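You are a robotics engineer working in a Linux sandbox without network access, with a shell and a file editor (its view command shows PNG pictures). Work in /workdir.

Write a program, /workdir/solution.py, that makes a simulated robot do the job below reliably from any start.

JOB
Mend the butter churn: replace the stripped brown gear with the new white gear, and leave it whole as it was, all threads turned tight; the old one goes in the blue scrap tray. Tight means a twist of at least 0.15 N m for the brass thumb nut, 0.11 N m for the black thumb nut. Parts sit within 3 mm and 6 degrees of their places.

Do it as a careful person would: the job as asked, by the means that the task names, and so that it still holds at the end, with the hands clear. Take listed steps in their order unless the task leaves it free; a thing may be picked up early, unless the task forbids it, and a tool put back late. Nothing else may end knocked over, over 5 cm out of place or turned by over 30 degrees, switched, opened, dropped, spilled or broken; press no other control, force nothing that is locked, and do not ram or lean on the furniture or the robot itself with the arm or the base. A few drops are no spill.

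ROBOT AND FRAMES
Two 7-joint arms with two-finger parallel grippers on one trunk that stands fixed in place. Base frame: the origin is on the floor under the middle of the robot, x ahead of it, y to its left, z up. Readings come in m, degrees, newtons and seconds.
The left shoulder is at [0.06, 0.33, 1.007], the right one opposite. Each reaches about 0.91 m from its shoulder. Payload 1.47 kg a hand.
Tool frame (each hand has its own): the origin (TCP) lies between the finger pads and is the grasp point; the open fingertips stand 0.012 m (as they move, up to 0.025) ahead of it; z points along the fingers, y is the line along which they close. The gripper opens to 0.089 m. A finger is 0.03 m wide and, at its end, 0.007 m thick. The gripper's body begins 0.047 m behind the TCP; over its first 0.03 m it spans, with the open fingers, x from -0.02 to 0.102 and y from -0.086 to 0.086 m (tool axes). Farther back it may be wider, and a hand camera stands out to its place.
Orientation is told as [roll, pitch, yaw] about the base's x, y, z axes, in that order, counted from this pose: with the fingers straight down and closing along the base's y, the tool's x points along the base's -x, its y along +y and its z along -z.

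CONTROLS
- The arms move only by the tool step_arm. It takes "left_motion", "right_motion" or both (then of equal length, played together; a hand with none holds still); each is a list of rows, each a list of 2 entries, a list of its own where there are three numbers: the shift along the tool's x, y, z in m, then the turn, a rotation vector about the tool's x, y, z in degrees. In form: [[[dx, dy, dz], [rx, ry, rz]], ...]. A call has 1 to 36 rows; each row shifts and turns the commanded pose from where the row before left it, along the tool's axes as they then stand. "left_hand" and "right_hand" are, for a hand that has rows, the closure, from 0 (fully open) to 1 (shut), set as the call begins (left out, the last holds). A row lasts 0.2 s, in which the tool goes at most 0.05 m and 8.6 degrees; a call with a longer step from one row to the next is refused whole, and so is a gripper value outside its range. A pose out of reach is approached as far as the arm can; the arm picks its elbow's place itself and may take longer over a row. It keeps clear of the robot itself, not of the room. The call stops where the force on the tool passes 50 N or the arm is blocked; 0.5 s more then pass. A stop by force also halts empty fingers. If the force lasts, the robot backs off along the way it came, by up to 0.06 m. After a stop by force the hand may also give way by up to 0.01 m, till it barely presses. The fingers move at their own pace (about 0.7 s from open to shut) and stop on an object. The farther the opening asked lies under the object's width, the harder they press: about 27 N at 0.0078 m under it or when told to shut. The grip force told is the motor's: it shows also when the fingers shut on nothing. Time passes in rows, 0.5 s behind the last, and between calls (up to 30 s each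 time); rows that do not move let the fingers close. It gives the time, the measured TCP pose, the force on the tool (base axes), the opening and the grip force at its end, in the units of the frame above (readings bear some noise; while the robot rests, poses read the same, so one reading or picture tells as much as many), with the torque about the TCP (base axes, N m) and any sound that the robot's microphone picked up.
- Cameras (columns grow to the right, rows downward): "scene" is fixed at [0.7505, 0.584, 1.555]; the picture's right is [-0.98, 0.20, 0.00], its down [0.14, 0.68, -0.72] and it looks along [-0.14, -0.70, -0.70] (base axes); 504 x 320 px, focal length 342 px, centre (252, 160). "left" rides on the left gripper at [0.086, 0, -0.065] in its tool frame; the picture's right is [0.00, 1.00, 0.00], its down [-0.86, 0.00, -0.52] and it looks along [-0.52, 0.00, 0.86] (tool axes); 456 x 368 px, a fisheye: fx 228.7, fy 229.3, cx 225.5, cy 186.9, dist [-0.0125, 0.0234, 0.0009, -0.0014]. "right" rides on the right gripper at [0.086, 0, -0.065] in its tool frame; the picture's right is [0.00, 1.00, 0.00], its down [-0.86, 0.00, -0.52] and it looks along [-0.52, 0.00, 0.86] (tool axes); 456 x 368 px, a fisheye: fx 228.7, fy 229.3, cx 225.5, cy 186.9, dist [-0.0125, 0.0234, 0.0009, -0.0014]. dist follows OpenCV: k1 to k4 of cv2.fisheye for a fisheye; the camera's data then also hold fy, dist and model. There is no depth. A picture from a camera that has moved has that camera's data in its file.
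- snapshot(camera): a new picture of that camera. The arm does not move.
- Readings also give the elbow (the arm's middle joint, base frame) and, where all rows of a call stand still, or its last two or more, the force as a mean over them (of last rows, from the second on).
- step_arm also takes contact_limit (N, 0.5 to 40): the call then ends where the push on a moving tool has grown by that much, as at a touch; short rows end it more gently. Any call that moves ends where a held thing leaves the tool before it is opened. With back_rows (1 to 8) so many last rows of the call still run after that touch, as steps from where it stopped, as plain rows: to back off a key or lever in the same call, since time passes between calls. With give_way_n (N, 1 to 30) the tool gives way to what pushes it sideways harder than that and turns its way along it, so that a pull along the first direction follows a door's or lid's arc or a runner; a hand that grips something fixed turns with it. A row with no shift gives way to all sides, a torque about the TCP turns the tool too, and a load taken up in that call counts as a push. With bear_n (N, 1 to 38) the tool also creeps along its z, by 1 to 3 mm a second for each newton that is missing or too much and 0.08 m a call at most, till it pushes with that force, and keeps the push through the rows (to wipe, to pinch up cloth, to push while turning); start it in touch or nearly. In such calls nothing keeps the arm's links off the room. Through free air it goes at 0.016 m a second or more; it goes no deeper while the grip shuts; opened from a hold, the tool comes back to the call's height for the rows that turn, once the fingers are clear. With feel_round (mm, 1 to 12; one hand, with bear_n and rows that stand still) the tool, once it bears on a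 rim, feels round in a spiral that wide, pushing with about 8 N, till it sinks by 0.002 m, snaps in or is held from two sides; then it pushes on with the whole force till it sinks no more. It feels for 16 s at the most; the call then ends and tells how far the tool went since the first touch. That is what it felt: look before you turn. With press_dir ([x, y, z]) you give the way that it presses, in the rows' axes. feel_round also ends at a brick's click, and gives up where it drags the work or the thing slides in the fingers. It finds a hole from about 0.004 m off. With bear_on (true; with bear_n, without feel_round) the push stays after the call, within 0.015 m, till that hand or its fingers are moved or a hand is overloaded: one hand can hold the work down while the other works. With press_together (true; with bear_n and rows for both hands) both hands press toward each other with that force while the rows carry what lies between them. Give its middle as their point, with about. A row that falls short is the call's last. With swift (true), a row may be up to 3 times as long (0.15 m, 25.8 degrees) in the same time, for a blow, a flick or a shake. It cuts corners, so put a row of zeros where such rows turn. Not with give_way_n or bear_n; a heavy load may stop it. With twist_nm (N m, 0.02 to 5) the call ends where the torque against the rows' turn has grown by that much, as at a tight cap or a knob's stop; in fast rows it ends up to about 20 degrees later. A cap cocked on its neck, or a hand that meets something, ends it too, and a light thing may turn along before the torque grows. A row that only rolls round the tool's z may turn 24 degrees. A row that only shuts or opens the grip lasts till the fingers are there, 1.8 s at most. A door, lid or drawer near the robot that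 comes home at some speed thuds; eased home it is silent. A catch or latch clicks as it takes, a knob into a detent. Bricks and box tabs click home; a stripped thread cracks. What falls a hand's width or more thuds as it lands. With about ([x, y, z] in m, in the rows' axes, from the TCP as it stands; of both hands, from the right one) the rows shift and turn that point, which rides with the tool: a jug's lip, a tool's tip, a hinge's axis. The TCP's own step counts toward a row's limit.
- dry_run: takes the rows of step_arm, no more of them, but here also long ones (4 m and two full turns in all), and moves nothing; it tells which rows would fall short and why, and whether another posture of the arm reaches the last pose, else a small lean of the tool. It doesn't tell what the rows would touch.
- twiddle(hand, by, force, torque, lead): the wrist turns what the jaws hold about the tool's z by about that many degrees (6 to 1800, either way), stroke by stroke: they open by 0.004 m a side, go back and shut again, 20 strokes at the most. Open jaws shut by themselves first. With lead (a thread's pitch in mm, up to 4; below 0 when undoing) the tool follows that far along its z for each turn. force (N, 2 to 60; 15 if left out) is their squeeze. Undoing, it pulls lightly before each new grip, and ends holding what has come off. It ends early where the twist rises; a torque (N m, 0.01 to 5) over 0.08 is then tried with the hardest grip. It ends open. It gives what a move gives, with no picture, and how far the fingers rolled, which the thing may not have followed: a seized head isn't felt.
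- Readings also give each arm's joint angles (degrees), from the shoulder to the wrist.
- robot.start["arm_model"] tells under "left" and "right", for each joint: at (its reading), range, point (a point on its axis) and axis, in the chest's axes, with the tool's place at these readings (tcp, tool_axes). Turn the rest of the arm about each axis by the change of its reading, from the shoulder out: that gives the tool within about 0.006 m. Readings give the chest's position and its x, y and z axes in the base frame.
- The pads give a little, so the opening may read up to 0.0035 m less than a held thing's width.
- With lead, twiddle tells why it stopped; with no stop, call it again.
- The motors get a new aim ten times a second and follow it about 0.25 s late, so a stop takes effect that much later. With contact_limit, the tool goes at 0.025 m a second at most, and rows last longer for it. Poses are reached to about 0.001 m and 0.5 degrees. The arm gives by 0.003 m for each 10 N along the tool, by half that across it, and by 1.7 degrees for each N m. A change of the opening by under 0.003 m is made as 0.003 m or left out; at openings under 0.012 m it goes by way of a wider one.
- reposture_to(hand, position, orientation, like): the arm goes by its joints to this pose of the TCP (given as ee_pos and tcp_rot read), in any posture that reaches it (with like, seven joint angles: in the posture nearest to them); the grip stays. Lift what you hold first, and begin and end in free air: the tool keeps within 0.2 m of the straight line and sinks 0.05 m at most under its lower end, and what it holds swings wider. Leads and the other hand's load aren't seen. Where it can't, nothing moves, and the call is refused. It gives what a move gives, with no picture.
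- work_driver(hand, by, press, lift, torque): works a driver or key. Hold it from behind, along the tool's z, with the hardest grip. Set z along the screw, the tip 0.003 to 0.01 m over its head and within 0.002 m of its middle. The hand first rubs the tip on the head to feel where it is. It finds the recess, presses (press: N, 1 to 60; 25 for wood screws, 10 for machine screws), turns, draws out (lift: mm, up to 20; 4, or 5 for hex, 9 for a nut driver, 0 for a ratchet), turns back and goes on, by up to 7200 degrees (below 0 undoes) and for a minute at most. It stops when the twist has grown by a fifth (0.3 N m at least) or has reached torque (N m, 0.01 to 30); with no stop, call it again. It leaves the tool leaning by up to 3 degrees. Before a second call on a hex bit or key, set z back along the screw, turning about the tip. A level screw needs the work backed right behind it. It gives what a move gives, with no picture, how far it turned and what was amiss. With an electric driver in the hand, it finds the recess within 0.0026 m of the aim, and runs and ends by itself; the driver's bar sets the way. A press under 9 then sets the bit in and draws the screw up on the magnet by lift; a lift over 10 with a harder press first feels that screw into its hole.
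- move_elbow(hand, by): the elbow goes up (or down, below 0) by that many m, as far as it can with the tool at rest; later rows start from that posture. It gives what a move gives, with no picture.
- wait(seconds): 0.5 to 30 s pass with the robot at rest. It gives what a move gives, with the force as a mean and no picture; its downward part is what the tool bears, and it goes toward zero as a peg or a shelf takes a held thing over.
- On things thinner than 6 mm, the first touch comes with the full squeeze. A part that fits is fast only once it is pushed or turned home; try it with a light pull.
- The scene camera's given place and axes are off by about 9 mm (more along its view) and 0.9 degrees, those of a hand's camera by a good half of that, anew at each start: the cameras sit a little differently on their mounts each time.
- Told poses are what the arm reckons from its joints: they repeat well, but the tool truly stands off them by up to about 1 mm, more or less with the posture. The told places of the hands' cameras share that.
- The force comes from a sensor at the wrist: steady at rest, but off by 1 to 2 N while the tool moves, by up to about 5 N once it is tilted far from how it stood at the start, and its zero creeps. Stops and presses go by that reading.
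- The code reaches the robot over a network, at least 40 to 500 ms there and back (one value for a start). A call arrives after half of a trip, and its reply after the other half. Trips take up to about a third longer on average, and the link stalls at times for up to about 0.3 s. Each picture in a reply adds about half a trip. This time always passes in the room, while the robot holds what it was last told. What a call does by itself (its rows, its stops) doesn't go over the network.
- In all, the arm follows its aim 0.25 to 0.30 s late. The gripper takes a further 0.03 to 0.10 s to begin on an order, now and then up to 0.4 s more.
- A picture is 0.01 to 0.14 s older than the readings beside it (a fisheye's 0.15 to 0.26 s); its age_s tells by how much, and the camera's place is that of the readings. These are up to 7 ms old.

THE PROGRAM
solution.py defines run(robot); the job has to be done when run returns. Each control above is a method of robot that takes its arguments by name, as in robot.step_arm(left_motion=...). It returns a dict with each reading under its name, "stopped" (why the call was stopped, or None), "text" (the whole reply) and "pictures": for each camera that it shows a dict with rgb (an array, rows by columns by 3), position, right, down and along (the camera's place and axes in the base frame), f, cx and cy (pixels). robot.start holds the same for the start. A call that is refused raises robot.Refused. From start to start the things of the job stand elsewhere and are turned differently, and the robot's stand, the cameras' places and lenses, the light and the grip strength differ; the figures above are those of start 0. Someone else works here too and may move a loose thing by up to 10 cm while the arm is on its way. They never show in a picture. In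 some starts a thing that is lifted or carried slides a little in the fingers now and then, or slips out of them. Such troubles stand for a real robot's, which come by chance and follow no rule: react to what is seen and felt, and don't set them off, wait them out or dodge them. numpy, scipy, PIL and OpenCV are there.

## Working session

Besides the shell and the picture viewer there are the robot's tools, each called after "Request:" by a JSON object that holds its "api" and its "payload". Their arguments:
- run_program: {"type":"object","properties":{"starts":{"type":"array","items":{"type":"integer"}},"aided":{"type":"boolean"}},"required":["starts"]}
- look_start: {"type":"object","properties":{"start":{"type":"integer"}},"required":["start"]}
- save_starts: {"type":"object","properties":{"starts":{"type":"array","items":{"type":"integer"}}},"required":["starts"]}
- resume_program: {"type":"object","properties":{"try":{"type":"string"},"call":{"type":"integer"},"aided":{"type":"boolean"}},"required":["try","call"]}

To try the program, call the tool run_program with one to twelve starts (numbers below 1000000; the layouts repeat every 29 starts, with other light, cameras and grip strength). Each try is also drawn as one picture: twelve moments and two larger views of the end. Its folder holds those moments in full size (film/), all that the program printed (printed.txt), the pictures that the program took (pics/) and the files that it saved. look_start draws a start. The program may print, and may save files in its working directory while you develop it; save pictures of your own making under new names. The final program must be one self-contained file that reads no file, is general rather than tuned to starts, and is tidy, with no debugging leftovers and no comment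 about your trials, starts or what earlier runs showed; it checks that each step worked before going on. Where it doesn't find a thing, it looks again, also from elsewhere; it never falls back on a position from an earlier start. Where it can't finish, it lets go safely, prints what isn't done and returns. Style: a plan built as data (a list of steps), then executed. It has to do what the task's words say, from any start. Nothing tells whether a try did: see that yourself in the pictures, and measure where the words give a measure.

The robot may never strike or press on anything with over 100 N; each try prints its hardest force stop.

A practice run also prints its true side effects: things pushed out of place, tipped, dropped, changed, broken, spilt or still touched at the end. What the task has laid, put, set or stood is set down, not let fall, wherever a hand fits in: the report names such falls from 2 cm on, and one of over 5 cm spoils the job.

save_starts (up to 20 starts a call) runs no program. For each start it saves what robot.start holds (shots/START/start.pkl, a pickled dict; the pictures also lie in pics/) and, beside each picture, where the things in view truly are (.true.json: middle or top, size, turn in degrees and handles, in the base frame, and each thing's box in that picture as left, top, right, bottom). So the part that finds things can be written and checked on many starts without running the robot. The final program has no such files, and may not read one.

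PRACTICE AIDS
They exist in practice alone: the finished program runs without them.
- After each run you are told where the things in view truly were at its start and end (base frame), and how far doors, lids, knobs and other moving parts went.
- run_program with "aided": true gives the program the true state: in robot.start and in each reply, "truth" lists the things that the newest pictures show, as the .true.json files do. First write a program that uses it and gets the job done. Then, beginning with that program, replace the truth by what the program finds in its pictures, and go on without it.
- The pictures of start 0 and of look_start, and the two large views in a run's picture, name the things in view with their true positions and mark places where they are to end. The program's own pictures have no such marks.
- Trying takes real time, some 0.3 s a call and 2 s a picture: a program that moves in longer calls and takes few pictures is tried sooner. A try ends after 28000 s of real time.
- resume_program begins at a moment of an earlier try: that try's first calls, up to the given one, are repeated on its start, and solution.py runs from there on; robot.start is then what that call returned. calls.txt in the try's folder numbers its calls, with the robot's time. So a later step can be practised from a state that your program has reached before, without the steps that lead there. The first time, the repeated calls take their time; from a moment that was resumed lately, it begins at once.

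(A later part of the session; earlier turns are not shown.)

```bash
cd /workdir && cat src/g_job.py src/h_run.py
```

```text
# ---------------------------------------------------------------- the job

TILTS = (0.0, 8.0, 16.0, 24.0, 31.0, 38.0, 45.0)


class Job(Scout):
    """The steps of the repair.  Each can be begun again after trouble, from the state that the things are in."""

    def get_ready(self):
        for hand in (self.left, self.right):
            hand.straighten()

    def take_measure(self):
        """Calibrates the right camera on the churn, and feels the churn's height."""
        nut = self.things["black nut"]
        views = self.calibrate(self.right, self.churn, free=(0, 1, 2, 3))
        place = self.churn.place + [0, 0, self.feel_top(nut, 0.02), 0]
        self.room.table_z = place[2]
        self.note(self.churn, fit(views, self.marks(self.churn), place, spans=(3, 1.5, 1.5), calibrate=True)[0])
        self.home = self.churn.place

    def feel_top(self, nut, doubt):
        """Touches a nut on the churn with the shut fingertips; tells how far it is above its seat."""
        hand = self.right
        top = point_of(self.seat_of(nut), z=nut.height + tips_ahead(0.0))
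        self.go(hand, tool_pose(top + doubt * UP, hand.wrist_yaw(top, hand.aim[3])), opening=0.0, ignore=[nut], settle=1)
        if not hand.feel(-2 * doubt, 2.5, step=0.0015):
            hand.move(shifted(hand.aim, dz=2 * doubt))
            raise Trouble(f"the {nut.name} isn't felt")
        above = hand.pose[2] - top[2]
        hand.move(shifted(hand.aim, dz=0.008))
        return above

    # ------------------------------------------------------------ on the table

    def seize(self, hand, thing):
        if "churn" in (thing.name, thing.where):
            hand.shut_gently()
        else:
            hand.grip(0.0)
        if abs(hand.opening - thing.width) > 0.003:
            self.release(hand, thing)
            raise Trouble(f"the {hand.side} hand has missed the {thing.name}")

    def release(self, hand, thing, back=0.03):
        hand.grip(wide_for(thing))
        self.check(hand, hand.move(backed(hand.aim, back)))

    def come_down(self, hand, thing, pose, distance):
        """Brings the open fingers round a thing."""
        self.go(hand, backed(pose, distance), opening=wide_for(thing), settle=1)
        if hand.move(pose, step=0.005, contact_limit=5, settle=1):
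            hand.move(backed(hand.aim, distance))
            raise Trouble(f"something is in the way of the fingers at the {thing.name}")

    def grasp(self, way, thing, need=LEAST_GAP):
        """The pose with which a thing on the table is taken, and the room there."""
        yaws = ALL_ROUND if thing.round else thing.place[3] + self.turns_for(thing)
        return self.room.grasp(way, thing, thing.place, need, yaws)

    def turns_for(self, thing):
        """The hand's yaws against a thing's own with which the wrist can have it on the churn."""
        seat = self.seat_of(thing)
        return np.array([turn for turn in (0.0, 180.0)
                         if abs(wrap(seat[3] + turn - self.right.outward(seat))) <= WRIST_RANGE + 8])

    def pick(self, way, thing):
        hand = way.hand
        if not hand.calibrated:
            self.calibrate(hand, self.tray)
        pose, _ = self.grasp(way, thing)
        self.locate(hand, thing, None if pose is None else pose[3], 0.16)
        pose, _ = self.grasp(way, thing)
        if pose is None:
            raise Trouble(f"the {hand.side} hand can't get at the {thing.name}")
        self.come_down(hand, thing, pose, min(thing.height, 0.04) + 0.015)
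        self.seize(hand, thing)
        if thing.pitch and not way.tilt:
            self.centre(hand, thing)
        hand.take(thing, way)
        hand.hold[1] = 0.0
        self.check(hand, hand.move(shifted(hand.aim, dz=0.025), step=0.0125))

    def centre(self, hand, nut):
        """Centres a nut between the fingers by a second grip across the first, where there is room to turn."""
        for turn in (90, -90, 60, -60):
            goal = shifted(hand.aim, yaw=turn)
            if self.room.access(hand, sampled([hand.aim, goal], 1.0, 10.0), nut).min() > 2 * LEAST_GAP:
                hand.roll(goal[3], opening=nut.width + 0.012)
                self.seize(hand, nut)
                nut.place[:2] = hand.pose[:2]
                return

    def put(self, hand, place, where="table"):
        """Sets the held thing down by touch."""
        thing, hover = hand.held, 0.033 if where == "tray" else 0.025
        pose, _ = self.room.grasp(hand.way, thing, place, LEAST_GAP)
        if pose is None:
            raise Trouble(f"the {hand.side} hand can't get to the {where}")
        pose = hand.pose_for(place, pose[3])
        self.go(hand, shifted(pose, dz=hover))
        touched = hand.feel(-hover - 0.008, 3, step=0.004)
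        self.check(hand)
        if not touched or hand.held_place[2] > place[2] + 0.008:
            hand.move(shifted(pose, dz=hover))
            raise Trouble(f"the {thing.name} doesn't come to rest where it should")
        hand.give_up(where)
        thing.place[2] = place[2]
        self.release(hand, thing, min(thing.height, 0.04) + 0.015)

    def lay_aside(self, hand):
        """Sets what the hand holds on a free spot to the churn's right, from where it can be taken again."""
        thing = hand.held
        near = self.churn.place + [-0.03, -0.17, 0, 0] if hand is self.right else hand.aim
        for need, spot in product((ROOMY + 0.008, ROOMY, 2 * LEAST_GAP), self.room.spots(hand, thing, near)[:120]):
            if self.room.grasp(hand.way, thing, spot, need)[1]:
                return self.put(hand, spot)
        raise Trouble(f"there is no room for the {thing.name}")

    def ways(self, thing, *places, need=LEAST_GAP):
        """The grips that have room at all these places, the best first."""
        merits = {}
        for way in map(Grip, *zip(*product((self.right, self.left), TILTS, (0.0, 0.012) if thing.tall else (0.0,)))):
            room = min(self.room.grasp(way, thing, place, need)[1] for place in places)
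            if room:
                merits[way] = 1000 * room - 0.3 * way.tilt - 600 * way.back - 4 * (not way.hand.calibrated)
        return sorted(merits, key=merits.get, reverse=True)

    def relay_for(self, thing, far):
        """A spot where the upright right hand can have a thing, and a grip that reaches it and a far place."""
        ways, spots = self.ways(thing, far)[:5], self.room.spots(self.right, thing, far)[:240:2]
        for need in (ROOMY + 0.008, ROOMY, 2 * LEAST_GAP):
            for spot in (spot for spot in spots if ways and self.room.grasp(self.upright, thing, spot, need)[1]):
                for way in ways:
                    if self.room.grasp(way, thing, spot, need)[1]:
                        return spot, way
        raise Trouble(f"the {thing.name} can't be brought where it has to go")

    def fetch(self, thing):
        """Moves a thing to where the right hand can take it upright, unless it stands there."""
        if not self.grasp(self.upright, thing, 2 * LEAST_GAP)[1]:
            if self.cover.where != "churn":
                self.make_way(thing)
            spot, way = self.relay_for(thing, thing.place)
            self.pick(way, thing)
            self.put(way.hand, spot)

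    def make_way(self, thing):
        """Moves the open churn as little as will do, if it keeps the hands from a thing."""
        churn, start = self.churn, self.churn.place
        moves = sorted(product((0.0, -0.04), (0.0, -0.05, 0.05), (0.0,), (0.0, -30.0, 30.0, -55.0, 55.0)),
                       key=lambda move: norm(move[:2]) + abs(move[3]) / 800)
        for place in start + moves:
            churn.place = place
            points = placed(churn.shell(0.01), place)
            fits = (self.room.read(self.room.inland, points).min() > 0.01
                    and all(other.distance(points).min() > MARGIN for other in self.room.standing([churn])
                            if other.where != "churn")
                    and self.right.limbs(self.seat_pose(self.things["black nut"], 180.0)[None] + 0.025 * np.eye(6)[2])[0] > 0)
            if (fits or not any(place - start)) and self.ways(thing, thing.place, need=ROOMY):
                churn.place = start
                return self.shift_churn(place)
        churn.place = start

    def shift_churn(self, place):
        """Lifts the open churn by its housing, just clear of the table, and stands it at a place close by."""
        hand, churn = self.right, self.churn
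        if norm(place[:2] - churn.place[:2]) < 0.01 and abs(place[3] - churn.place[3]) < 8:
            return
        self.locate(hand, churn)
        move = place - churn.place
        yaw = hand.outward(place) + wrap(place[3] - move[3] / 2 - hand.outward(place), 180.0) - move[3] / 2
        pose = tool_pose(point_of(churn.place, z=churn.grip_z), yaw)
        self.come_down(hand, churn, pose, 0.05)
        self.seize(hand, churn)
        start, end = hand.aim, shifted(hand.aim, *move)
        stopped = hand.move(shifted(start, dz=0.009), shifted(end, dz=0.009), end, step=0.003, turn=3.0)
        self.note(churn, place)
        self.release(hand, churn, 0.05)
        self.check(hand, stopped)

    def scrap(self, name):
        """Takes a gear off the churn and stands it in the tray, by way of the table where the tray is far."""
        gear, hand = self.things[name], self.right
        if gear.where == "churn":
            self.take_off(gear)
        if gear.where == "hand" and not self.room.grasp(self.upright, gear, self.tray_floor())[1]:
            self.put(hand, self.relay_for(gear, self.tray_floor())[0])
        if gear.where == "table":
            ways = self.ways(gear, gear.place, self.tray_floor())
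            if not ways:
                raise Trouble("no hand reaches both the old gear and the tray")
            hand = ways[0].hand
            self.pick(ways[0], gear)
        self.locate(hand, self.tray, height=0.22)
        self.put(hand, self.tray_floor(), "tray")

    def tray_floor(self):
        return self.tray.place + [0.0, 0.0, TRAY_FLOOR, 0.0]

    # ------------------------------------------------------------ on the churn

    def seat_pose(self, thing, yaw):
        position = point_of(self.seat_of(thing), z=thing.grip_z)
        return tool_pose(position, self.right.wrist_yaw(position, yaw))

    def remove(self, name):
        thing = self.things[name]
        if thing.where == "churn":
            self.take_off(thing)
        if thing.where == "hand":
            self.lay_aside(self.right)

    def take_off(self, thing):
        hand = self.right
        view = self.locate(hand, self.churn)
        if thing is self.crank:
            self.read_crank(view)
        seat = self.seat_of(thing)
        if thing.round:
            yaw = hand.outward(seat) - WRIST_RANGE * bool(thing.pitch)
        else:
            yaw = seat[3] + self.turns_for(thing)[0]
        self.come_down(hand, thing, self.seat_pose(thing, yaw), min(thing.height, 0.035) + 0.004)
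        self.seize(hand, thing)
        if thing.pitch:
            self.unscrew(thing)
        thing.place[2] = hand.pose[2] - thing.grip_z
        hand.take(thing, self.upright)
        start = hand.aim
        stuck = hand.feel(seat[2] + thing.lift + 0.007 - thing.place[2], 8, step=0.005)
        self.check(hand)
        if stuck:
            hand.move(start, step=0.005, contact_limit=8)
            hand.give_up("churn")
            self.release(hand, thing)
            raise Trouble(f"the {thing.name} doesn't come off")

    def read_crank(self, view):
        """Notes which way the crank points on the churn."""
        seat = self.seat_of(self.crank)
        cells = grid(seat - 0.1, seat + 0.1, 0.002, seat[2])
        score, place = search([view], self.crank.marks, cells, np.arange(0.0, 360.0, 5.0), norm(cells - seat[:3]) < 0.002)
        place, _ = fit([view], self.crank.marks, np.r_[seat[:3], place[3]], free=(3,))
        self.crank_turn = wrap(place[3] - self.churn.place[3])
        self.note(self.churn, self.churn.place)

    def on_thread(self):
        """Tugs lightly at the nut in the hand."""
        hand, start = self.right, self.right.aim
        fast = hand.feel(0.005, 3.5, step=0.0007)
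        if fast:
            hand.move(start)
        return fast

    def regrip(self, nut, yaw, z):
        """Takes a new hold of a nut on its thread, with the hand upright and at a height."""
        hand = self.right
        axis = hand.pose[:2]
        hand.grip(nut.width + 0.012)
        hand.aim = hand.pose
        hand.move(np.r_[axis, z, hand.aim[3], 0.0, 0.0])
        hand.roll(yaw)
        self.no_twist = hand.reading("ft_torque")[2]
        self.seize(hand, nut)

    def unscrew(self, nut):
        hand = self.right
        middle = hand.outward(hand.aim)
        for stroke in range(16):
            hand.roll(middle + WRIST_RANGE, give_way_n=1)
            if stroke >= 4 and not self.on_thread():
                return
            self.regrip(nut, middle - WRIST_RANGE, hand.aim[2])
        self.release(hand, nut)
        raise Trouble(f"the {nut.name} doesn't come off its thread")

    def install(self, name):
        thing, hand = self.things[name], self.right
        if thing is self.crank:
            self.square_gear()
        self.fetch(thing)
        self.pick(self.upright, thing)
        self.insert(thing)
        hand.give_up("churn")
        self.note(self.churn, self.churn.place)
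        if thing.pitch:
            self.screw_down(thing)
        self.release(hand, thing, min(thing.height, 0.035) + 0.004)
        if thing.pitch:
            print("above", self.feel_top(thing, 0.008))

    def insert(self, thing):
        """Lowers the held thing into its seat.  Where it stands on an edge, the likeliest other place is tried."""
        hand, seat = self.right, self.seat_of(thing)
        yaw = hand.outward(seat) if thing.round else seat[3] - hand.hold[3]
        self.locate(hand, self.churn, yaw + 45.0 * bool(thing.pitch))
        seat = self.seat_of(thing)
        yaw = hand.outward(seat) + WRIST_RANGE * bool(thing.pitch) if thing.round else seat[3] - hand.hold[3]
        home = hand.pose_for(seat, hand.wrist_yaw(seat, yaw))
        self.go(hand, shifted(home, dz=thing.lift + 0.007))
        depth, force, play = (thing.lift - 0.0025, 3, 0.0006) if thing.pitch else (0.002, 9, 0.001)
        offsets = grid([-0.004] * 2, [0.0041] * 2, 0.0001)[..., :2]
        belief, offset = np.exp(-0.5 * (norm(offsets) / 0.0012) ** 2), np.zeros(2)
        for _ in range(24 if thing.pitch else 8):
            self.check(hand, hand.move(shifted(home, *offset, dz=thing.lift + 0.003), settle=2))
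            tried = hand.pose[:2] - home[:2]
            hand.feel(-thing.lift - 0.003 - 0.003, force, step=0.002 if thing.pitch else 0.004)
            self.check(hand)
            if hand.pose[2] - home[2] < depth:
                return
            hand.move(shifted(home, *offset, dz=thing.lift + 0.003), step=0.01)
            belief *= 0.05 + ramp(norm(offsets - tried), 0.7 * play, 1.4 * play)
            chance = ndimage.gaussian_filter(belief, 0.6 * play / 0.0001)
            offset = offsets[np.unravel_index(np.argmax(chance), chance.shape)]
        hand.move(shifted(home, dz=thing.lift + 0.007))
        raise Trouble(f"the {thing.name} doesn't go on")

    def square_gear(self):
        """Turns the gear's square so that its flats lie along the churn, as the crank's will."""
        hand, gear = self.right, self.things["white gear"]
        self.locate(hand, self.churn)
        seat = self.seat_of(gear)
        yaw = hand.outward(seat) + wrap(seat[3] - hand.outward(seat), 90.0)
        pose = tool_pose(point_of(seat, z=SQUARE.bottom + 0.002 + tips_ahead(SQUARE.width)), yaw)
        self.come_down(hand, gear, pose, 0.03)
        if hand.grip(0.0) > SQUARE.width + 0.0015:
            hand.roll(yaw + 40, opening=0.032)
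            hand.grip(0.0)
            hand.roll(yaw, rate=10)
        flat = abs(hand.opening - SQUARE.width) < 0.0015
        self.release(hand, gear)
        if not flat:
            raise Trouble("the fingers don't find the flats of the gear")

    def screw_down(self, nut):
        hand = self.right
        middle, low = hand.outward(hand.aim), self.seat_of(nut)[2] + nut.grip_z + 0.001
        for stroke in range(12):
            push = dict(bear_n=4) if stroke < 2 else {}
            if hand.roll(middle - WRIST_RANGE, give_way_n=1, twist_nm=0.08, **push):
                self.regrip(nut, middle + 60, max(low, low + nut.pitch * (5 - stroke)))
                if self.tighten(nut):
                    return
            self.regrip(nut, middle + WRIST_RANGE, max(low, low + nut.pitch * (5 - stroke)))
        self.release(hand, nut)
        raise Trouble(f"the {nut.name} doesn't get tight")

    def tighten(self, nut):
        """Turns on in small steps till the wrist reads well over the twist asked for; tells whether it got there."""
        hand, twists = self.right, []
        while len(twists) < 20:
            hand.roll(hand.aim[3] - 4, rate=2)
            twists.append(hand.reading("ft_torque")[2] - self.no_twist)
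            if min(twists[-2:]) >= nut.tight + 0.045 or (len(twists) > 5 and max(twists) < 0.06):
                break
        print("twists", np.array(twists))
        return max(twists) >= nut.tight + 0.02

    def restore_churn(self):
        self.shift_churn(self.home)

    def clear_hands(self):
        self.go(self.right, self.right.rest)
PLAN = [
    ("straighten the arms", Job.get_ready),
    ("survey the table", Job.survey),
    ("measure the churn", Job.take_measure),
    ("take off the black nut", Job.remove, "black nut"),
    ("take off the crank", Job.remove, "crank"),
    ("take off the brass nut", Job.remove, "brass nut"),
    ("take off the cover", Job.remove, "cover"),
    ("put the brown gear in the tray", Job.scrap, "brown gear"),
    ("fit the white gear", Job.install, "white gear"),
    ("stand the churn where it stood", Job.restore_churn),
    ("fit the cover", Job.install, "cover"),
    ("screw on the brass nut", Job.install, "brass nut"),
    ("fit the crank", Job.install, "crank"),
    ("screw on the black nut", Job.install, "black nut"),
    ("take the hands away", Job.clear_hands)]
ATTEMPTS = 1


def run(robot):
    job = Job(robot)
    for number, (title, step, *arguments) in enumerate(PLAN):
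        for _ in range(ATTEMPTS):
            try:
                step(job, *arguments)
                break
            except (Trouble, robot.Refused) as trouble:
                print(f"Trouble at '{title}': {trouble}")
        else:
            print("Not done:", "; ".join(entry[0] for entry in PLAN[number:]))
            return
    print("The churn is mended.")
```

```bash
cd /workdir && cat src/d_vision.py src/e_room.py
```

```text
# ---------------------------------------------------------------- seeing

# Colours are told against the table's wood.  Each has a contrast, for edges, and a share from 0 to 1, for areas.
COLOURS = {
    "red": ((1, -1, 0), lambda r, g, b: ramp(1 - g / r, 0.14, 0.26) * ramp(b / g, 0.6, 0.85)),
    "blue": ((-1, 0, 1), lambda r, g, b: ramp(1 - r / g, 0.13, 0.22) * ramp(1 - r / b, 0.3, 0.4)),
    "brass": ((0, 1, -1), lambda r, g, b: ramp(1 - b / g, 0.18, 0.32)),
    "amber": ((1, 0, -1), lambda r, g, b: ramp(1 - b / g, 0.04, 0.11)),
    "grey": ((-1, 0, 1), lambda r, g, b: ramp(1 - r / b, 0.05, 0.13) * ramp(r / g, 0.7, 0.85)),
    "black": ((-1, 0, 0), lambda r, g, b: ramp(0.85 - r, 0.0, 0.25) * ramp(1 - r / b, 0.05, 0.13)),
    "wood": ((0, 0, 0), lambda r, g, b: ramp(0.11 - np.hypot(1 - r / g, 1 - b / g), 0.0, 0.06))}
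CAMERA_SLANT = 31.2     # between the hand camera's view and the fingers
FREE_VIEW = 40.0        # the fingers hide what lies farther than this from their own direction
MOUNT_SPREAD = [0.005] * 3 + [0.5] * 3 + [0.3]


def wood_colour(rgb):
    """The colour of the largest warm area of a picture."""
    pixels = cv2.blur(rgb, (5, 5))[::4, ::4].reshape(-1, 3)
    pixels = pixels[(pixels[:, 1] > 50) & (pixels[:, 1] > 0.72 * pixels[:, 0]) & (pixels[:, 2] > 0.6 * pixels[:, 1])]
    hues = pixels[:, ::2] / pixels[:, 1:2]
    warmth = hues[:, 0] - hues[:, 1]
    chosen = warmth > np.quantile(warmth, 0.8)
    for _ in range(4):
        chosen = norm(hues - np.median(hues[chosen], 0)) < 0.06
    hue = np.median(hues[chosen], 0)
    return np.median(pixels[chosen, 1]) * np.array([hue[0], 1.0, hue[1]])


class View:
    """A picture of a hand's camera.

    The mount corrects the camera's told place: a shift, a turn and the pixels by which blur eats into outlines.
    """

    def __init__(self, picture, mount, free=FREE_VIEW):
        self.picture, self.mount, self.free = picture, mount, free
        self.position = np.array(picture["position"])
        self.axes = Rotation.from_matrix(np.array([picture[k] for k in ("right", "down", "along")]).T).as_matrix()
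        rgb = picture["rgb"].astype(np.float32)
        self.tint = (rgb / wood_colour(rgb)).astype(np.float32)
        self.hidden = np.zeros(rgb.shape[:2], np.uint8)

    @property
    def eye(self):
        return self.position + self.axes @ self.mount[:3]

    def rays(self, points):
        return (points - self.eye) @ self.axes @ turned(self.mount[3:6])

    def pixels(self, points):
        rays, lens = self.rays(points), self.picture
        angle = np.arctan2(norm(rays[..., :2]), rays[..., 2])
        radius = angle * np.polyval([*lens["dist"][::-1], 1.0], angle ** 2)
        return unit(rays[..., :2]) * radius[..., None] * [lens["f"], lens["fy"]] + [lens["cx"], lens["cy"]]

    def shows(self, points):
        rays = self.rays(points)
        inside = norm(rays[..., :2]) < 1.6 * rays[..., 2]
        inside &= CAMERA_SLANT + np.degrees(np.arctan2(rays[..., 1], rays[..., 2])) < self.free
        return inside & (read(1.0 - self.hidden, self.pixels(points)) > 0.99)

    def hide(self, things):
        """Marks what these things cover, so that it isn't taken for something else."""
        self.hidden[:] = 0
        for thing in things:
            for solid in thing.solids:
                corners = placed(solid.shell(0.005), thing.place)
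                if np.all(self.rays(corners)[:, 2] > 0):
                    cv2.fillConvexPoly(self.hidden, cv2.convexHull(self.pixels(corners).astype(np.int32)), 1)
        self.hidden = cv2.dilate(self.hidden, np.ones((5, 5), np.uint8))

    def contrast(self, colour):
        return self.tint @ np.array(COLOURS[colour][0], np.float32)

    def share(self, colour):
        return COLOURS[colour][1](*cv2.split(cv2.GaussianBlur(self.tint, (0, 0), 0.8) + 0.03))

    def plan(self, colour, cells):
        """The share of a colour at each of these points, and 0 where they can't be seen."""
        return read(self.share(colour), self.pixels(cells)) * self.shows(cells)


def read(image, pixels):
    """The image's values between its pixels, and 0 outside it."""
    return ndimage.map_coordinates(image, [pixels[..., 1], pixels[..., 0]], order=1, output=np.float32)


def search(views, marks, cells, yaws, allowed=True):
    """The score and the place, among level cells and yaws, at which the marks stand out best."""
    marks = [mark for mark in marks if mark.weight]
    cell = cells[1, 0, 0] - cells[0, 0, 0]
    half = np.ceil((max(abs(mark.solid.x) + mark.solid.length / 2 for mark in marks) + 0.015) / cell) * cell
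    window = grid([-half] * 2, [half + cell / 2] * 2, cell)
    plans = [[view.plan(mark.colour, cells + mark.solid.top * UP) for mark in marks] for view in views]
    best = (-np.inf, None)
    for yaw in yaws:
        scores = np.zeros((len(views),) + cells.shape[:2])
        for k, mark in enumerate(marks):
            distance = mark.solid.distance(window @ yawed(yaw) + mark.solid.top * UP)
            inside, ring = distance <= 1e-9, (distance > 0.003) & (distance < 0.014)
            kernel = mark.weight * (inside / inside.sum() - (mark.weight > 0) * ring / ring.sum())
            scores += [cv2.filter2D(plan[k], -1, kernel, borderType=cv2.BORDER_CONSTANT) for plan in plans]
        score = (0.7 * scores.max(0) + 0.3 * scores.mean(0)) * allowed
        at = np.unravel_index(np.argmax(score), score.shape)
        best = max(best, (score[at], np.r_[cells[at], yaw]), key=lambda pair: pair[0])
    return best


def edges(view, marks, place, span):
    """Rows of: outline point in the thing's frame, the edge found near it, the edge's normal and its weight."""
    turn, found = yawed(place[3]), []
    steps = np.arange(-span - 1.0, span + 1.01, 0.25)
    for mark in (mark for mark in marks if mark.edge):
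        points, normals = mark.solid.outline(min(0.002, mark.solid.length / 8))
        facing = np.sum(normals * ((view.eye - place[:3]) @ turn - points), 1) > 0
        points[:, 2] = np.where(facing & (mark.edge == "solid"), mark.solid.bottom, mark.solid.top)
        world = placed(points, place)
        pixels = view.pixels(world)
        along = unit(view.pixels(world + 1e-4 * np.cross(UP, normals) @ turn.T) - pixels)
        across = np.stack([-along[:, 1], along[:, 0]], 1)
        profile = read(view.contrast(mark.colour), pixels[:, None] + steps[:, None] * across[:, None])
        fall = ndimage.gaussian_filter1d(profile, 3.0, axis=1, order=1, mode="nearest") * (4 if mark.weight < 0 else -4)
        peak = 1 + np.argmax(fall[:, 1:-1] * (1 - 0.4 * (steps[1:-1] / steps[-1]) ** 2), 1)
        before, top, after = (fall[np.arange(len(peak)), peak + k] for k in (-1, 0, 1))
        bend = np.minimum(before + after - 2 * top, -1e-9)
        offset = steps[peak] + 0.25 * np.clip((before - after) / (2 * bend), -1, 1)
        weight = ramp(top, 0.01, 0.05) * (np.abs(offset) <= span)
        seen = view.shows(world) & ~(facing & (mark.edge == "far"))
        found.append(np.c_[points, pixels + offset[:, None] * across, across, weight][seen])
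    return np.vstack(found)


def fit(views, marks, place, free=(0, 1, 3), spans=(5, 3, 1.5), calibrate=False):
    """Moves a place, and if asked the views' common mount, till the marks' outlines lie on edges.

    Gives the place and the share of the outlines that does so.
    """
    free, start, place, mount = list(free), place, place.copy(), views[0].mount
    scale = np.r_[np.array([0.01, 0.01, 0.01, 10.0])[free], MOUNT_SPREAD if calibrate else []]

    def misses(x):
        place[free] = start[free] + (x * scale)[:len(free)]
        if calibrate:
            mount[:] = (x * scale)[len(free):]
        return np.concatenate([np.sum((view.pixels(placed(e[:, :3], place)) - e[:, 3:5]) * e[:, 5:7], 1)
                               for view, e in zip(views, found)]) - mount[6]

    x = np.r_[np.zeros(len(free)), mount if calibrate else []] / scale
    for span in spans:
        found = [edges(view, marks, place, span) for view in views]
        weights = np.concatenate([e[:, 7] for e in found])
        if weights.sum() < 6:
            return start, 0.0
        x = least_squares(lambda x: np.r_[misses(x) * weights, 0.5 * x], x, loss="soft_l1", f_scale=0.15 * span).x
        off = misses(x)
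    return place, float(np.mean((np.abs(off) < 1.2) * weights))
# ---------------------------------------------------------------- room to move

CELL = 0.005
MAP_LOW, MAP_HIGH = np.array([0.25, -1.0]), np.array([1.3, 1.0])
MARGIN = 0.015          # wanted between the arm and everything else
ROOMY = 0.012           # needed where the place can be chosen
LEAST_GAP = 0.003
ALL_ROUND = np.arange(0.0, 360.0, 10.0)


@dataclass(frozen=True)
class Grip:
    """A way to hold a thing: with the fingers tilted, and drawn back so that only their tips take it."""
    hand: Hand
    tilt: float = 0.0
    back: float = 0.0


class Room:
    """The table top and what stands on and round it; finds poses and paths that keep clear."""

    def __init__(self, things):
        self.things = things
        self.table_z = self.inland = self.open = self.wall = None

    def cells(self):
        return grid(MAP_LOW, MAP_HIGH, CELL, self.table_z)

    def map_table(self, views):
        """Takes the wood that the views show for the table top.  Behind and beside it things may stand."""
        cells = self.cells()
        wood = np.max([view.plan("wood", cells) for view in views], 0) > 0.5
        labels, _ = ndimage.label(ndimage.binary_opening(wood, iterations=4))
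        table = (labels == 1 + np.argmax(np.bincount(labels.ravel())[1:])).astype(np.uint8)
        hull = cv2.fillConvexPoly(np.zeros_like(table), cv2.convexHull(cv2.findNonZero(table)), 1)
        for thing in self.standing():
            table[norm(cells[..., :2] - thing.place[:2]) < thing.radius + 0.025] = 1
        table = ndimage.binary_fill_holes(table & hull)
        beside = ~table.any(0) & table.any(1)[:, None]
        blocked = ~table & (np.maximum.accumulate(table, 0) | beside)
        self.inland = CELL * ndimage.distance_transform_edt(table)
        self.open = CELL * (ndimage.distance_transform_edt(~blocked) - ndimage.distance_transform_edt(blocked))
        self.wall = cells[0, table.sum(0) > 20, 1].min()

    @staticmethod
    def read(field, points):
        index = (points[..., :2] - MAP_LOW) / CELL
        return ndimage.map_coordinates(field, [index[..., 0], index[..., 1]], order=1, mode="nearest")

    def standing(self, ignore=()):
        return [t for t in self.things.values() if t.place is not None and t.where != "hand" and t not in ignore]

    def gaps(self, hand, poses, opening, load, ignore=()):
        """For many poses: how far arm, hand and load stay from everything; below 0 out of reach."""
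        spare, centres, radii = hand.spheres(poses, opening, load)
        height = centres[..., 2] - self.table_z
        board = 0.94 * self.read(self.open, centres - 0.35 * height[..., None] * [1.0, 0.0, 0.0])
        gap = np.min([np.maximum(board, height - 0.3), centres[..., 1] - self.wall, height + 0.05], 0)
        for thing in self.standing(ignore):
            near = norm(centres - thing.place[:3] - thing.height / 2 * UP) < thing.radius + thing.height / 2 + 0.1
            gap[near] = np.minimum(gap[near], thing.distance(centres[near]))
        return np.where(spare > 0.001, np.minimum((gap - radii).min(1), 0.05), spare - 0.01)

    def access(self, hand, poses, thing, load=NO_LOAD):
        """The gaps of open fingers that come down on a thing, or leave it, at these poses."""
        opening, tray = wide_for(thing), self.things["tray"]
        ignore = [thing, tray] if norm(poses[0, :2] - tray.place[:2]) < 0.01 else [thing]
        ways = np.vstack([poses, backed(poses, 0.03), backed(poses, 0.06), shifted(poses, dz=0.03)])
        return self.gaps(hand, ways, opening, load, ignore).reshape(4, -1).min(0)

    def route(self, hand, goal, opening, ignore=()):
        """Poses that lead the hand to the goal by a short and clear way."""
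        def gaps(poses):
            return self.gaps(hand, poses, opening, hand.load, ignore)

        def vias(pose):
            inward = unit((hand.shoulder - pose[:3]) * [1, 1, 0])
            heights = {max(pose[2], z) for z in (pose[2] + 0.02, *(self.table_z + np.arange(0.12, 0.45, 0.06)))}
            poses = np.array([np.r_[(pose[:3] + pull * inward)[:2], z, pose[3:]]
                              for z in sorted({pose[2], *heights}) for pull in (0.0, 0.04, 0.09, 0.16)])
            return [0] + [k for k in np.flatnonzero(gaps(poses) > LEAST_GAP) if k], poses

        def length(a, b):
            return max(norm(b[:3] - a[:3]), 0.002 * norm(b[3:] - a[3:])) + 0.3 * norm(b[:3] - a[:3])

        def penalty(a, b):
            key = (a.tobytes(), b.tobytes())
            if key not in known:
                poses = sampled([a, b], 0.01, 6.0)
                gap = gaps(poses)
                away = np.stack([norm(poses[:, :3] - end[:3]) for end in (start, goal)], 1)
                need = np.minimum(MARGIN, np.min(ends - 0.001 + 0.2 * away, 1))
                risky = np.any(gap < np.minimum(need, LEAST_GAP))
                off_table = (self.read(self.inland, poses) < 0.02).mean() * length(a, b) * (hand.held is not None)
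                known[key] = np.inf if risky else 40 * np.max(need - gap, initial=0) + 2 * off_table
            return known[key]

        start, known, best = hand.aim, {}, (np.inf, None)
        ends = gaps(np.array([start, goal]))
        (firsts, leaving), (seconds, arriving) = vias(start), vias(goal)
        paths = [[start, leaving[i], arriving[k], goal] for i, k in product(firsts, seconds)]
        for cost, path in sorted(((sum(map(length, p, p[1:])), p) for p in paths), key=lambda pair: pair[0]):
            for a, b in [path[:2], path[2:], path[1:3]]:
                cost += penalty(a, b) if cost < best[0] else 0.0
            best = min(best, (cost, path[1:]), key=lambda pair: pair[0])
        if best[1] is None:
            raise Trouble(f"the {hand.side} hand has no clear way")
        return best[1]

    def viewpoint(self, hand, thing, points, yaw, height):
        """A pose, near a yaw, from which the hand's camera sees these points of a thing from about overhead."""
        target = (points.min(0) + points.max(0)) / 2
        radial = unit((target - hand.shoulder) * [1, 1, 0])
        turn, lean, aside, back, extra = np.array(list(product(
            np.arange(-90, 91, 22.5), (0, 12, 24, 36), (0.02, 0.05, 0.09), (0, 0.04, 0.09, 0.15), (0, 0.04)))).T
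        poses = np.c_[np.zeros((len(turn), 3)), hand.wrist_yaw(target, yaw + turn), lean[:, None] * radial[:2]]
        offset = -aside[:, None] * heading(poses[:, 3]) - back[:, None] * radial
        eyes = target + offset + (height + extra)[:, None] * UP
        poses[:, :3] = eyes - axes_of(poses) @ CAMERA_AT
        rays = np.einsum("nki,nij->nkj", points - eyes[:, None], axes_of(poses))
        angles = np.degrees(np.arctan2(-rays[..., 0], rays[..., 2]))
        cut = np.mean((angles < -11) | (angles > free_view(hand) - 2) | (np.abs(rays[..., 1]) > rays[..., 2]), 1)
        sight = points[None, ::4, None] + np.linspace(0, 1, 12)[:, None] * (eyes[:, None] - points[::4])[:, :, None]
        others = [t for t in self.standing([thing]) if thing.where != "churn" and t.name == "churn"]
        hidden = sum(np.any(t.distance(sight) < 0.012, 2).mean(1) for t in others)
        cost = 8 * (cut + hidden) + 10 * norm(offset) + lean / 40 + np.abs(turn) / 60 + 5 * extra
        cost[self.gaps(hand, poses, hand.opening, hand.load) < MARGIN] = np.inf
        if not np.isfinite(cost.min()):
            raise Trouble(f"the {hand.side} hand can't get a view of the {thing.name}")
        return poses[np.argmin(cost)]

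    def grasp(self, grip, thing, place, need=ROOMY, yaws=ALL_ROUND):
        """The best pose with which a grip takes or leaves a thing at a place, and the room there; else None."""
        hand, yaws = grip.hand, grip.hand.wrist_yaw(place, np.asarray(yaws, float))
        poses = tool_pose(np.tile(point_of(place, z=thing.grip_z), (len(yaws), 1)), yaws, np.full(len(yaws), grip.tilt))
        poses = backed(poses, grip.back)
        tips = tips_ahead(thing.width) * np.cos(np.radians(grip.tilt)) + 0.015 * np.sin(np.radians(grip.tilt))
        poses[:, 2] = np.maximum(poses[:, 2], place[2] + tips + 0.002)
        gaps = self.access(hand, poses, thing, hand.load if hand.held is thing else NO_LOAD)
        best = np.argmax(np.minimum(gaps, 0.03) - np.abs(yaws - hand.outward(place)) / 18000 - (gaps < need))
        return (poses[best], min(gaps[best], 0.03)) if gaps[best] >= need else (None, 0.0)

    def spots(self, hand, thing, near):
        """Free places on the table within the upright hand's reach, the best first."""
        spots = self.cells()[::3, ::3].reshape(-1, 3)
        inland, span = self.read(self.inland, spots), norm(spots[:, :2] - hand.shoulder[:2])
        keep = (inland > 0.6 * thing.radius + 0.02) & (span < hand.upper + hand.fore + hand.offset - 0.012)
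        spots, inland, span = spots[keep], inland[keep], span[keep]
        cost = 0.5 * norm(spots[:, :2] - near[:2]) + 2 * np.maximum(0.6 * thing.radius + 0.05 - inland, 0)
        cost += 2 * np.maximum(span - (hand.upper + hand.fore + 0.04), 0)
        for other in self.standing([thing]):
            distance = np.min([other.distance(spots + z * UP) for z in (0.0, 0.16)], 0) - 0.6 * thing.radius
            cost += np.where(distance > 0.025, 2 * np.maximum((0.1 if other.height > 0.05 else 0.05) - distance, 0), np.inf)
        return np.c_[spots, np.zeros(len(spots))][np.argsort(cost)[:np.isfinite(cost).sum()]]


def wide_for(thing):
    return min(thing.width + 0.026, 0.086)


def free_view(hand):
    """The angle from the fingers' direction up to which neither they nor their load hide the view."""
    rays = hand.load[:, :3] - CAMERA_AT
    return float(np.min(np.degrees(np.arctan2(-rays[:, 0], rays[:, 2])) - 2, initial=FREE_VIEW))
```

```bash
cd /workdir && cat src/f_eyes.py; cat dev/logtail.py dev/tr.sh dev/resume.py dev/env.py; ls runs | tail -20
```

```text
# ---------------------------------------------------------------- finding the things

SURVEY = [(0.57, -0.33, 30.0), (0.57, -0.11, 30.0), (0.57, 0.11, 30.0),     # x, y and tilt of the right hand
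          (0.68, 0.02, 40.0), (0.70, -0.18, 40.0), (0.70, -0.34, 40.0), (0.48, -0.2, 30.0)]
SEEN = 0.42             # the least score of a thing that is there


class Scout:
    """Moves the hands through free air and keeps the things' places up to date."""

    def __init__(self, robot):
        self.robot, self.things = robot, make_things()
        self.churn, self.tray = self.things["churn"], self.things["tray"]
        self.cover, self.crank = self.things["cover"], self.things["crank"]
        self.left, self.right = Hand(robot, "left"), Hand(robot, "right")
        self.room, self.upright = Room(self.things), Grip(self.right)
        self.crank_turn = 0.0

    def check(self, hand, stopped=None):
        thing = hand.held
        if thing and abs(hand.opening - thing.width) > 0.005:
            hand.give_up("table")
            thing.place[2] = self.room.table_z
            raise Trouble(f"the {thing.name} has slipped out of the {hand.side} hand")
        if stopped:
            raise Trouble(f"the {hand.side} hand was stopped: {stopped}")

    def go(self, hand, goal, opening=None, ignore=(), settle=0):
        other = self.left if hand is self.right else self.right
        if norm(other.aim[:3] - other.rest[:3]) > 0.01:
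            self.check(other, other.move(*self.room.route(other, other.rest, other.opening)))
        path = self.room.route(hand, goal, max(hand.opening, opening or 0.0), ignore)
        self.check(hand, hand.move(*path, opening=opening, settle=settle))

    def snap(self, hand):
        return View(self.robot.snapshot(camera=hand.side)["pictures"][hand.side], hand.mount, free_view(hand))

    def marks(self, thing):
        if thing is not self.churn:
            return thing.marks
        nuts = [Mark(cylinder(nut.width, nut.seat[1], nut.seat[1] + nut.height, nut.seat[0]), nut.marks[0].colour, 0.2, "")
                for nut in self.things.values() if nut.pitch and nut.where == "churn"]
        return Mark(COVERED if self.cover.where == "churn" else HOUSING, "red", 0.9, "far"), *nuts

    def seat_of(self, thing):
        turn = self.crank_turn if thing is self.crank else 0.0
        return np.r_[point_of(self.churn.place, *thing.seat), self.churn.place[3] + turn]

    def note(self, thing, place):
        """Notes a thing's place, and that of what it carries."""
        for other in self.things.values():
            if thing is self.tray and other.where == "tray":
                other.place[:2] += place[:2] - thing.place[:2]
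        thing.place = place
        for other in self.things.values():
            if thing is self.churn and other.where == "churn":
                other.place = self.seat_of(other)

    def spot(self, thing, views, cells):
        """Looks for a thing on the table in these views; gives its place, or None."""
        carried = [t for t in self.things.values() if t.where == thing.name]
        for view in views:
            view.hide([] if thing is self.churn else self.room.standing([thing, *carried]))
        allowed = True if self.room.inland is None else self.room.read(self.room.inland, cells) > 0
        yaws = [0.0] if thing.round else np.arange(0.0, 180.0 if thing is self.tray else 360.0, 7.5)
        if thing is self.churn and thing.place is not None:
            yaws = thing.place[3] + np.arange(-60.0, 61.0, 7.5)
        score, place = search(views, self.marks(thing), cells, yaws, allowed)
        return place if score > SEEN else None

    def overview(self, index):
        x, y, tilt = SURVEY[index]
        pose = tool_pose(np.array([x, y, self.right.shoulder[2] + 0.14]), 180.0, tilt)
        if self.room.inland is None:
            self.check(self.right, self.right.move(pose, settle=1))
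        else:
            self.go(self.right, pose, settle=1)
        return self.snap(self.right)

    def survey(self):
        """Looks over the table for its height and extent, the churn, the tray and the new gear."""
        views = [self.overview(index) for index in range(3)]

        def agreement(z):
            blue = np.sort([view.plan("blue", grid(MAP_LOW, MAP_HIGH, 0.01, z)) for view in views], 0)
            return blue[-2].sum() / (blue[-1].sum() + 10)

        self.room.table_z = max(np.arange(0.5, 0.95, 0.01), key=agreement) - TRAY.top / 2
        self.find(self.churn, views)
        place, _ = fit(views, self.marks(self.churn), self.churn.place, free=(0, 1, 2, 3), spans=(8, 5, 3, 2))
        self.room.table_z = place[2]
        self.note(self.churn, place)
        self.find(self.tray, views)
        self.room.map_table(views)
        self.find(self.things["white gear"], views)

    def find(self, thing, views=()):
        """Searches the whole table, in the given views and then from more and more viewpoints."""
        views = list(views)
        for index in range(len(views), len(SURVEY) + 1):
            place = self.spot(thing, views, self.room.cells()) if len(views) > 1 else None
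            if place is not None:
                return self.note(thing, place)
            views += [self.overview(index)] if index < len(SURVEY) else []
        raise Trouble(f"the {thing.name} is nowhere to be seen")

    def locate(self, hand, thing, yaw=None, height=0.19):
        """Takes a close look at a thing, till it is seen where it was last noted; gives that view."""
        marks = self.marks(thing)
        for _ in range(4):
            points = placed(np.vstack([mark.solid.shell(0.012) for mark in marks if mark.edge]), thing.place)
            wanted = hand.outward(thing.place) if yaw is None else yaw
            self.go(hand, self.room.viewpoint(hand, thing, points, wanted, height), settle=1)
            view = self.snap(hand)
            place = self.spot(thing, [view], grid(thing.place - 0.19, thing.place + 0.19, 0.002, self.room.table_z))
            if place is None:
                self.find(thing)
                continue
            moved = norm(place[:2] - thing.place[:2])
            place, share = fit([view], marks, place, free=(0, 1) if thing.round else (0, 1, 3))
            self.note(thing, place)
            if moved < 0.02 and share > 0.3:
                return view
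        raise Trouble(f"the {thing.name} can't be made out")

    def calibrate(self, hand, thing, free=(0, 1, 3)):
        """Finds how the hand's camera sits on its mount, from several views of one thing."""
        views, places = [], []
        for turn, height in ((0, 0.3), (-80, 0.19), (0, 0.17), (80, 0.19)):
            views.append(self.locate(hand, thing, hand.outward(thing.place) + turn, height))
            places.append(thing.place[:2])
        place, share = fit(views, self.marks(thing), thing.place, free, (16, 10, 6, 3, 1.5, 1.5), calibrate=True)
        if share < 0.55 or np.ptp(places, axis=0).max() > 0.03:
            hand.mount[:] = 0
            raise Trouble(f"the views of the {thing.name} don't agree")
        self.note(thing, place)
        hand.calibrated = True
        return views
# ---- development only: logging
import pickle, sys, time, traceback, builtins, copy
_LOG, _TXT = [], open("trace.txt", "w")
_say = builtins.print
def print(*a):
    _TXT.write(" ".join(map(str, a)) + "\n"); _TXT.flush()
    if str(a[0]).startswith(("Trouble", "Not done", "The churn", "!")): _say(*a)
np.set_printoptions(precision=4, suppress=True, linewidth=220)
_NAMES = {"white gear": "new white gear", "brown gear": "stripped brown gear", "cover": "gear cover", "crank": "churn crank", "brass nut": "brass thumb nut", "black nut": "black thumb nut", "tray": "blue scrap tray", "churn": "butter churn"}
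_JOB = []
class _Spy:
    def __init__(self, robot): self._r, self.start, self.Refused, self.n, self.t = robot, robot.start, robot.Refused, _N0, 0
    def __getattr__(self, name):
        def call(**k):
            r = getattr(self._r, name)(**k); self.n += 1
            side = k.get("hand") or ("left" if "left_motion" in k else "right")
            who = [f.name for f in traceback.extract_stack()[:-1] if f.filename.endswith("solution.py") and not f.name.startswith(("_", "<", "run", "play"))]
            if "time" in r:
                self.t = r["time"]; g = lambda n: np.array(r.get(f"{side}_{n}", []))
                opts = {a: b for a, b in k.items() if "motion" not in a and a not in ("like", "position", "orientation")}
                rows = len(k.get(side + "_motion", []))
                extra = [l for l in r["text"].split("\n") if "sound" in l or "heard" in l]
                print(f"#{self.n} t{self.t:.0f} {side[0]} {'>'.join(who[-3:])} {rows}r {opts} p{g('ee_pos')} r{g('tcp_rot')} F{g('force')} T{g('ft_torque')} w{g('gripper_width')} j3 {g('joint angles')[2]}", (r["stopped"] or "")[:70], *extra)
            else:
                job = _JOB[0]; hand = getattr(job, k["camera"])
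                _LOG.append(dict(n=self.n, who=who, side=hand.side, pic=r["pictures"][hand.side], truth=r.get("truth") or [], pose=hand.pose, opening=hand.opening, mount=hand.mount.copy(), held=hand.held and hand.held.name, hold=copy.copy(hand.hold), free=free_view(hand), table_z=job.room.table_z,
                                 things={n: (t.where, copy.copy(t.place)) for n, t in job.things.items()}))
                print(f"#{self.n} snap {len(_LOG) - 1} {'>'.join(who[-4:])}", *[f"[{t['name'].split()[-2][:5]}{t['name'].split()[-1][:1]} {t['centre']} {t['yaw']:.0f} {t['tilt']}]".replace(", ", " ") for t in _LOG[-1]["truth"] if "centre" in t])
            return r
        return call
_note = Scout.note
def _noting(self, thing, place):
    if place is not thing.place: print("   note", thing.name, place)
    return _note(self, thing, place)
Scout.note = _noting
_search, _fit = search, fit
def search(*a, **k):
    r = _search(*a, **k); print("   search", round(float(r[0]), 2), r[1]); return r
def fit(*a, **k):
    r = _fit(*a, **k); print("   fit", round(r[1], 2), r[0], a[0][0].mount if k.get("calibrate") else ""); return r
_init = Scout.__init__
def _initing(self, robot): _JOB.append(self); _init(self, robot)
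Scout.__init__ = _initing
_run = run
def run(robot):
    spy = _Spy(robot)
    try:
        _run(spy)
    finally:
        job = _JOB[0]
        pickle.dump(dict(log=_LOG, start={k: v for k, v in robot.start.items() if k != "pictures"}), open("log.pkl", "wb"))
# checkpoints at the start of each step
_CKPT = {}
def _state(job):
    def hand(h): return {k: (v.name if isinstance(v, Thing) else None if isinstance(v, Grip) else copy.deepcopy(v)) for k, v in vars(h).items() if k not in ("robot", "reply")} | {"reply": {k: v for k, v in h.reply.items() if k not in ("pictures", "truth", "arm_model")}}
    simple = lambda o: {k: copy.deepcopy(v) for k, v in vars(o).items() if isinstance(v, (int, float, bool, np.ndarray, np.floating, type(None)))}
    return dict(job=simple(job), room=simple(job.room), things={n: {"where": t.where, **simple(t)} for n, t in job.things.items()}, left=hand(job.left), right=hand(job.right))
def _wrapped(i, step):
    def _f(job, *a):
        _CKPT.setdefault(i, (job.robot.n, _state(job))); pickle.dump(_CKPT, open("ckpt.pkl", "wb"))
        print(f"== step {i} {step.__name__} {a}")
        return getattr(Job, step.__name__)(job, *a)
    return _f
PLAN = [(t, _wrapped(i, s), *a) for i, (t, s, *a) in enumerate(PLAN)]
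_N0 = 0
#!/bin/bash
# tr.sh RUN FROM_STEP [TO_STEP]
f=/workdir/runs/$1/trace.txt
sed -n "/== step $2 /,/== step ${3:-99} /p" $f | sed -E 's/right_hand|left_hand/h/; s/(0\.[0-9]{2})[0-9]{4,}/\1/g; s/ +/ /g; s/\[ /[/g; s/contact_limit/cl/; s/give_way_n/gw/; s/stopped in row/STOP/' | awk '/ snap /{print substr($0,1,'${W:-60}'); next} {print substr($0,1,210)}'
"""usage: resume.py RUNDIR STEP [LAST] -> writes /tmp/res.py (tail), prints the call to resume at"""
import sys, pickle, base64, zlib, numpy as np
run, step = sys.argv[1], int(sys.argv[2]); last = int(sys.argv[3]) + 1 if len(sys.argv) > 3 else 99
n, state = pickle.load(open(f"/workdir/runs/{run}/ckpt.pkl", "rb"))[step]
start = pickle.load(open(f"/workdir/runs/{run}/log.pkl", "rb"))["start"]
for k in ("inland", "open"):
    if state["room"].get(k) is not None: state["room"][k] = state["room"][k].astype(np.float32)
blob = base64.b64encode(zlib.compress(pickle.dumps((state, {k: start[k] for k in ("arm_model", "chest position")})))).decode()
open("/tmp/res.py", "w").write(f'''
import base64, zlib
_S, _START = pickle.loads(zlib.decompress(base64.b64decode("{blob}")))
_N0 = {n}
PLAN = PLAN[{step}:{last}]
_init2 = Scout.__init__
def _resuming(self, robot):
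    robot.start = {{**_S["left"]["reply"], **_S["right"]["reply"], **robot.start, **_START}}
    _init2(self, robot)
    vars(self).update(_S["job"]); vars(self.room).update(_S["room"])
    for n, s in _S["things"].items():
        for k in ("where", "place"): setattr(self.things[n], k, s[k])
    for side in ("left", "right"):
        h = getattr(self, side); vars(h).update(_S[side]); h.held = h.held and self.things[h.held]
Scout.__init__ = _resuming
''')
print("resume at call", n)
import pickle,sys,time,glob,os
exec(''.join(open(f).read() for f in sorted(glob.glob('/workdir/src/*.py'))))
np.set_printoptions(precision=4,suppress=True,linewidth=200)
def tr(entry,name):
    l=[t for t in entry['truth'] if t['name']==name]
    return l[0] if l else None
def draw(view,marks,place,span=1.5,scale=4,pad=12):
    e=edges(view,marks,place,span)
    px=view.pixels(e[:,:3]@yawed(place[3]).T+place[:3])
    if len(px)==0: return np.zeros((50,50,3),'u1')
    lo=np.maximum(px.min(0).astype(int)-pad,0); hi=px.max(0).astype(int)+pad
    im=cv2.resize(np.ascontiguousarray(view.picture['rgb'][lo[1]:hi[1],lo[0]:hi[0],::-1]),None,fx=scale,fy=scale,interpolation=cv2.INTER_CUBIC)
    for p,q,w in zip(px,e[:,3:5],e[:,7]):
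        cv2.circle(im,tuple(((p-lo+0.5)*scale*16).astype(int)),20,(0,255,0),-1,cv2.LINE_AA,4)
        if w>0.3: cv2.circle(im,tuple(((q-lo+0.5)*scale*16).astype(int)),14,(255,0,0),-1,cv2.LINE_AA,4)
    return im
def sheet(ims,path='/tmp/m.png',width=2000):
    rows=[[]]
    for im in ims:
        if sum(i.shape[1] for i in rows[-1])+im.shape[1]>width and rows[-1]: rows.append([])
        rows[-1].append(im)
    H=sum(max(i.shape[0] for i in r) for r in rows); W=np.zeros((H,max(sum(i.shape[1] for i in r) for r in rows),3),'u1'); y=0
    for r in rows:
        x=0
        for i in r: W[y:y+i.shape[0],x:x+i.shape[1]]=i; x+=i.shape[1]
        y+=max(i.shape[0] for i in r)
    cv2.imwrite(path,W)
def logs(pattern='02[456]_start*'):
    for d in sorted(glob.glob('/workdir/runs/'+pattern)):
        yield d.split('start')[-1], pickle.load(open(d+'/log.pkl','rb'))
def true_place(log,name):
    """place of a thing from the first entry that lists it"""
    for e in log:
        if name=='churn':
            a,b=tr(e,'brass thumb nut'),tr(e,'black thumb nut')
            if a and b: return np.r_[(np.array(a['centre'][:2])+b['centre'][:2])/2,0.74,a['yaw']]
        elif tr(e,name): t=tr(e,name); return np.r_[(t.get('centre') or t['top'])[:2],0.74,t['yaw']]
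def top_view(job,label='',k=2.6,extra=()):
    r=job.room; im=np.full(r.open.shape+(3,),255,'u1'); im[r.inland>0]=(170,205,225); im[r.open<0]=(150,150,150)
    im=cv2.resize(im,None,fx=k,fy=k,interpolation=cv2.INTER_NEAREST)
    P=lambda p: (((p[...,:2]-MAP_LOW)/CELL+0.5)*k)[...,::-1].astype(np.int32)
    col={'churn':(0,0,200),'tray':(200,80,0),'white gear':(255,255,255),'brown gear':(0,80,140),'cover':(0,0,255),'crank':(90,90,90),'brass nut':(0,190,230),'black nut':(0,0,0)}
    for t in job.things.values():
        if t.where!='churn':
            for so in t.solids:
                q=P(placed(so.outline(0.004)[0],t.place)); cv2.fillPoly(im,[q],col[t.name]); cv2.polylines(im,[q],True,(0,0,0))
    for h in (job.left,job.right):
        cv2.circle(im,tuple(map(int,P(h.shoulder))),int(0.72/CELL*k),(0,160,0)); cv2.circle(im,tuple(map(int,P(h.aim))),4,(255,0,255),-1)
    for p in extra: cv2.circle(im,tuple(map(int,P(p))),2,(0,120,0),-1)
    im=np.ascontiguousarray(im[int(30*k):int(185*k),int(55*k):int(305*k)][::-1,::-1]); cv2.putText(im,label,(5,20),0,0.6,(0,0,0),2); return im
025_start47
025_start48
025_start49
025_start50
025_start51
025_start52
025_start53
026_start54
026_start55
026_start56
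026_start57
026_start58
027_start29
027_start46
028_start60
028_start61
028_start62
028_start63
028_start64
028_start65
```

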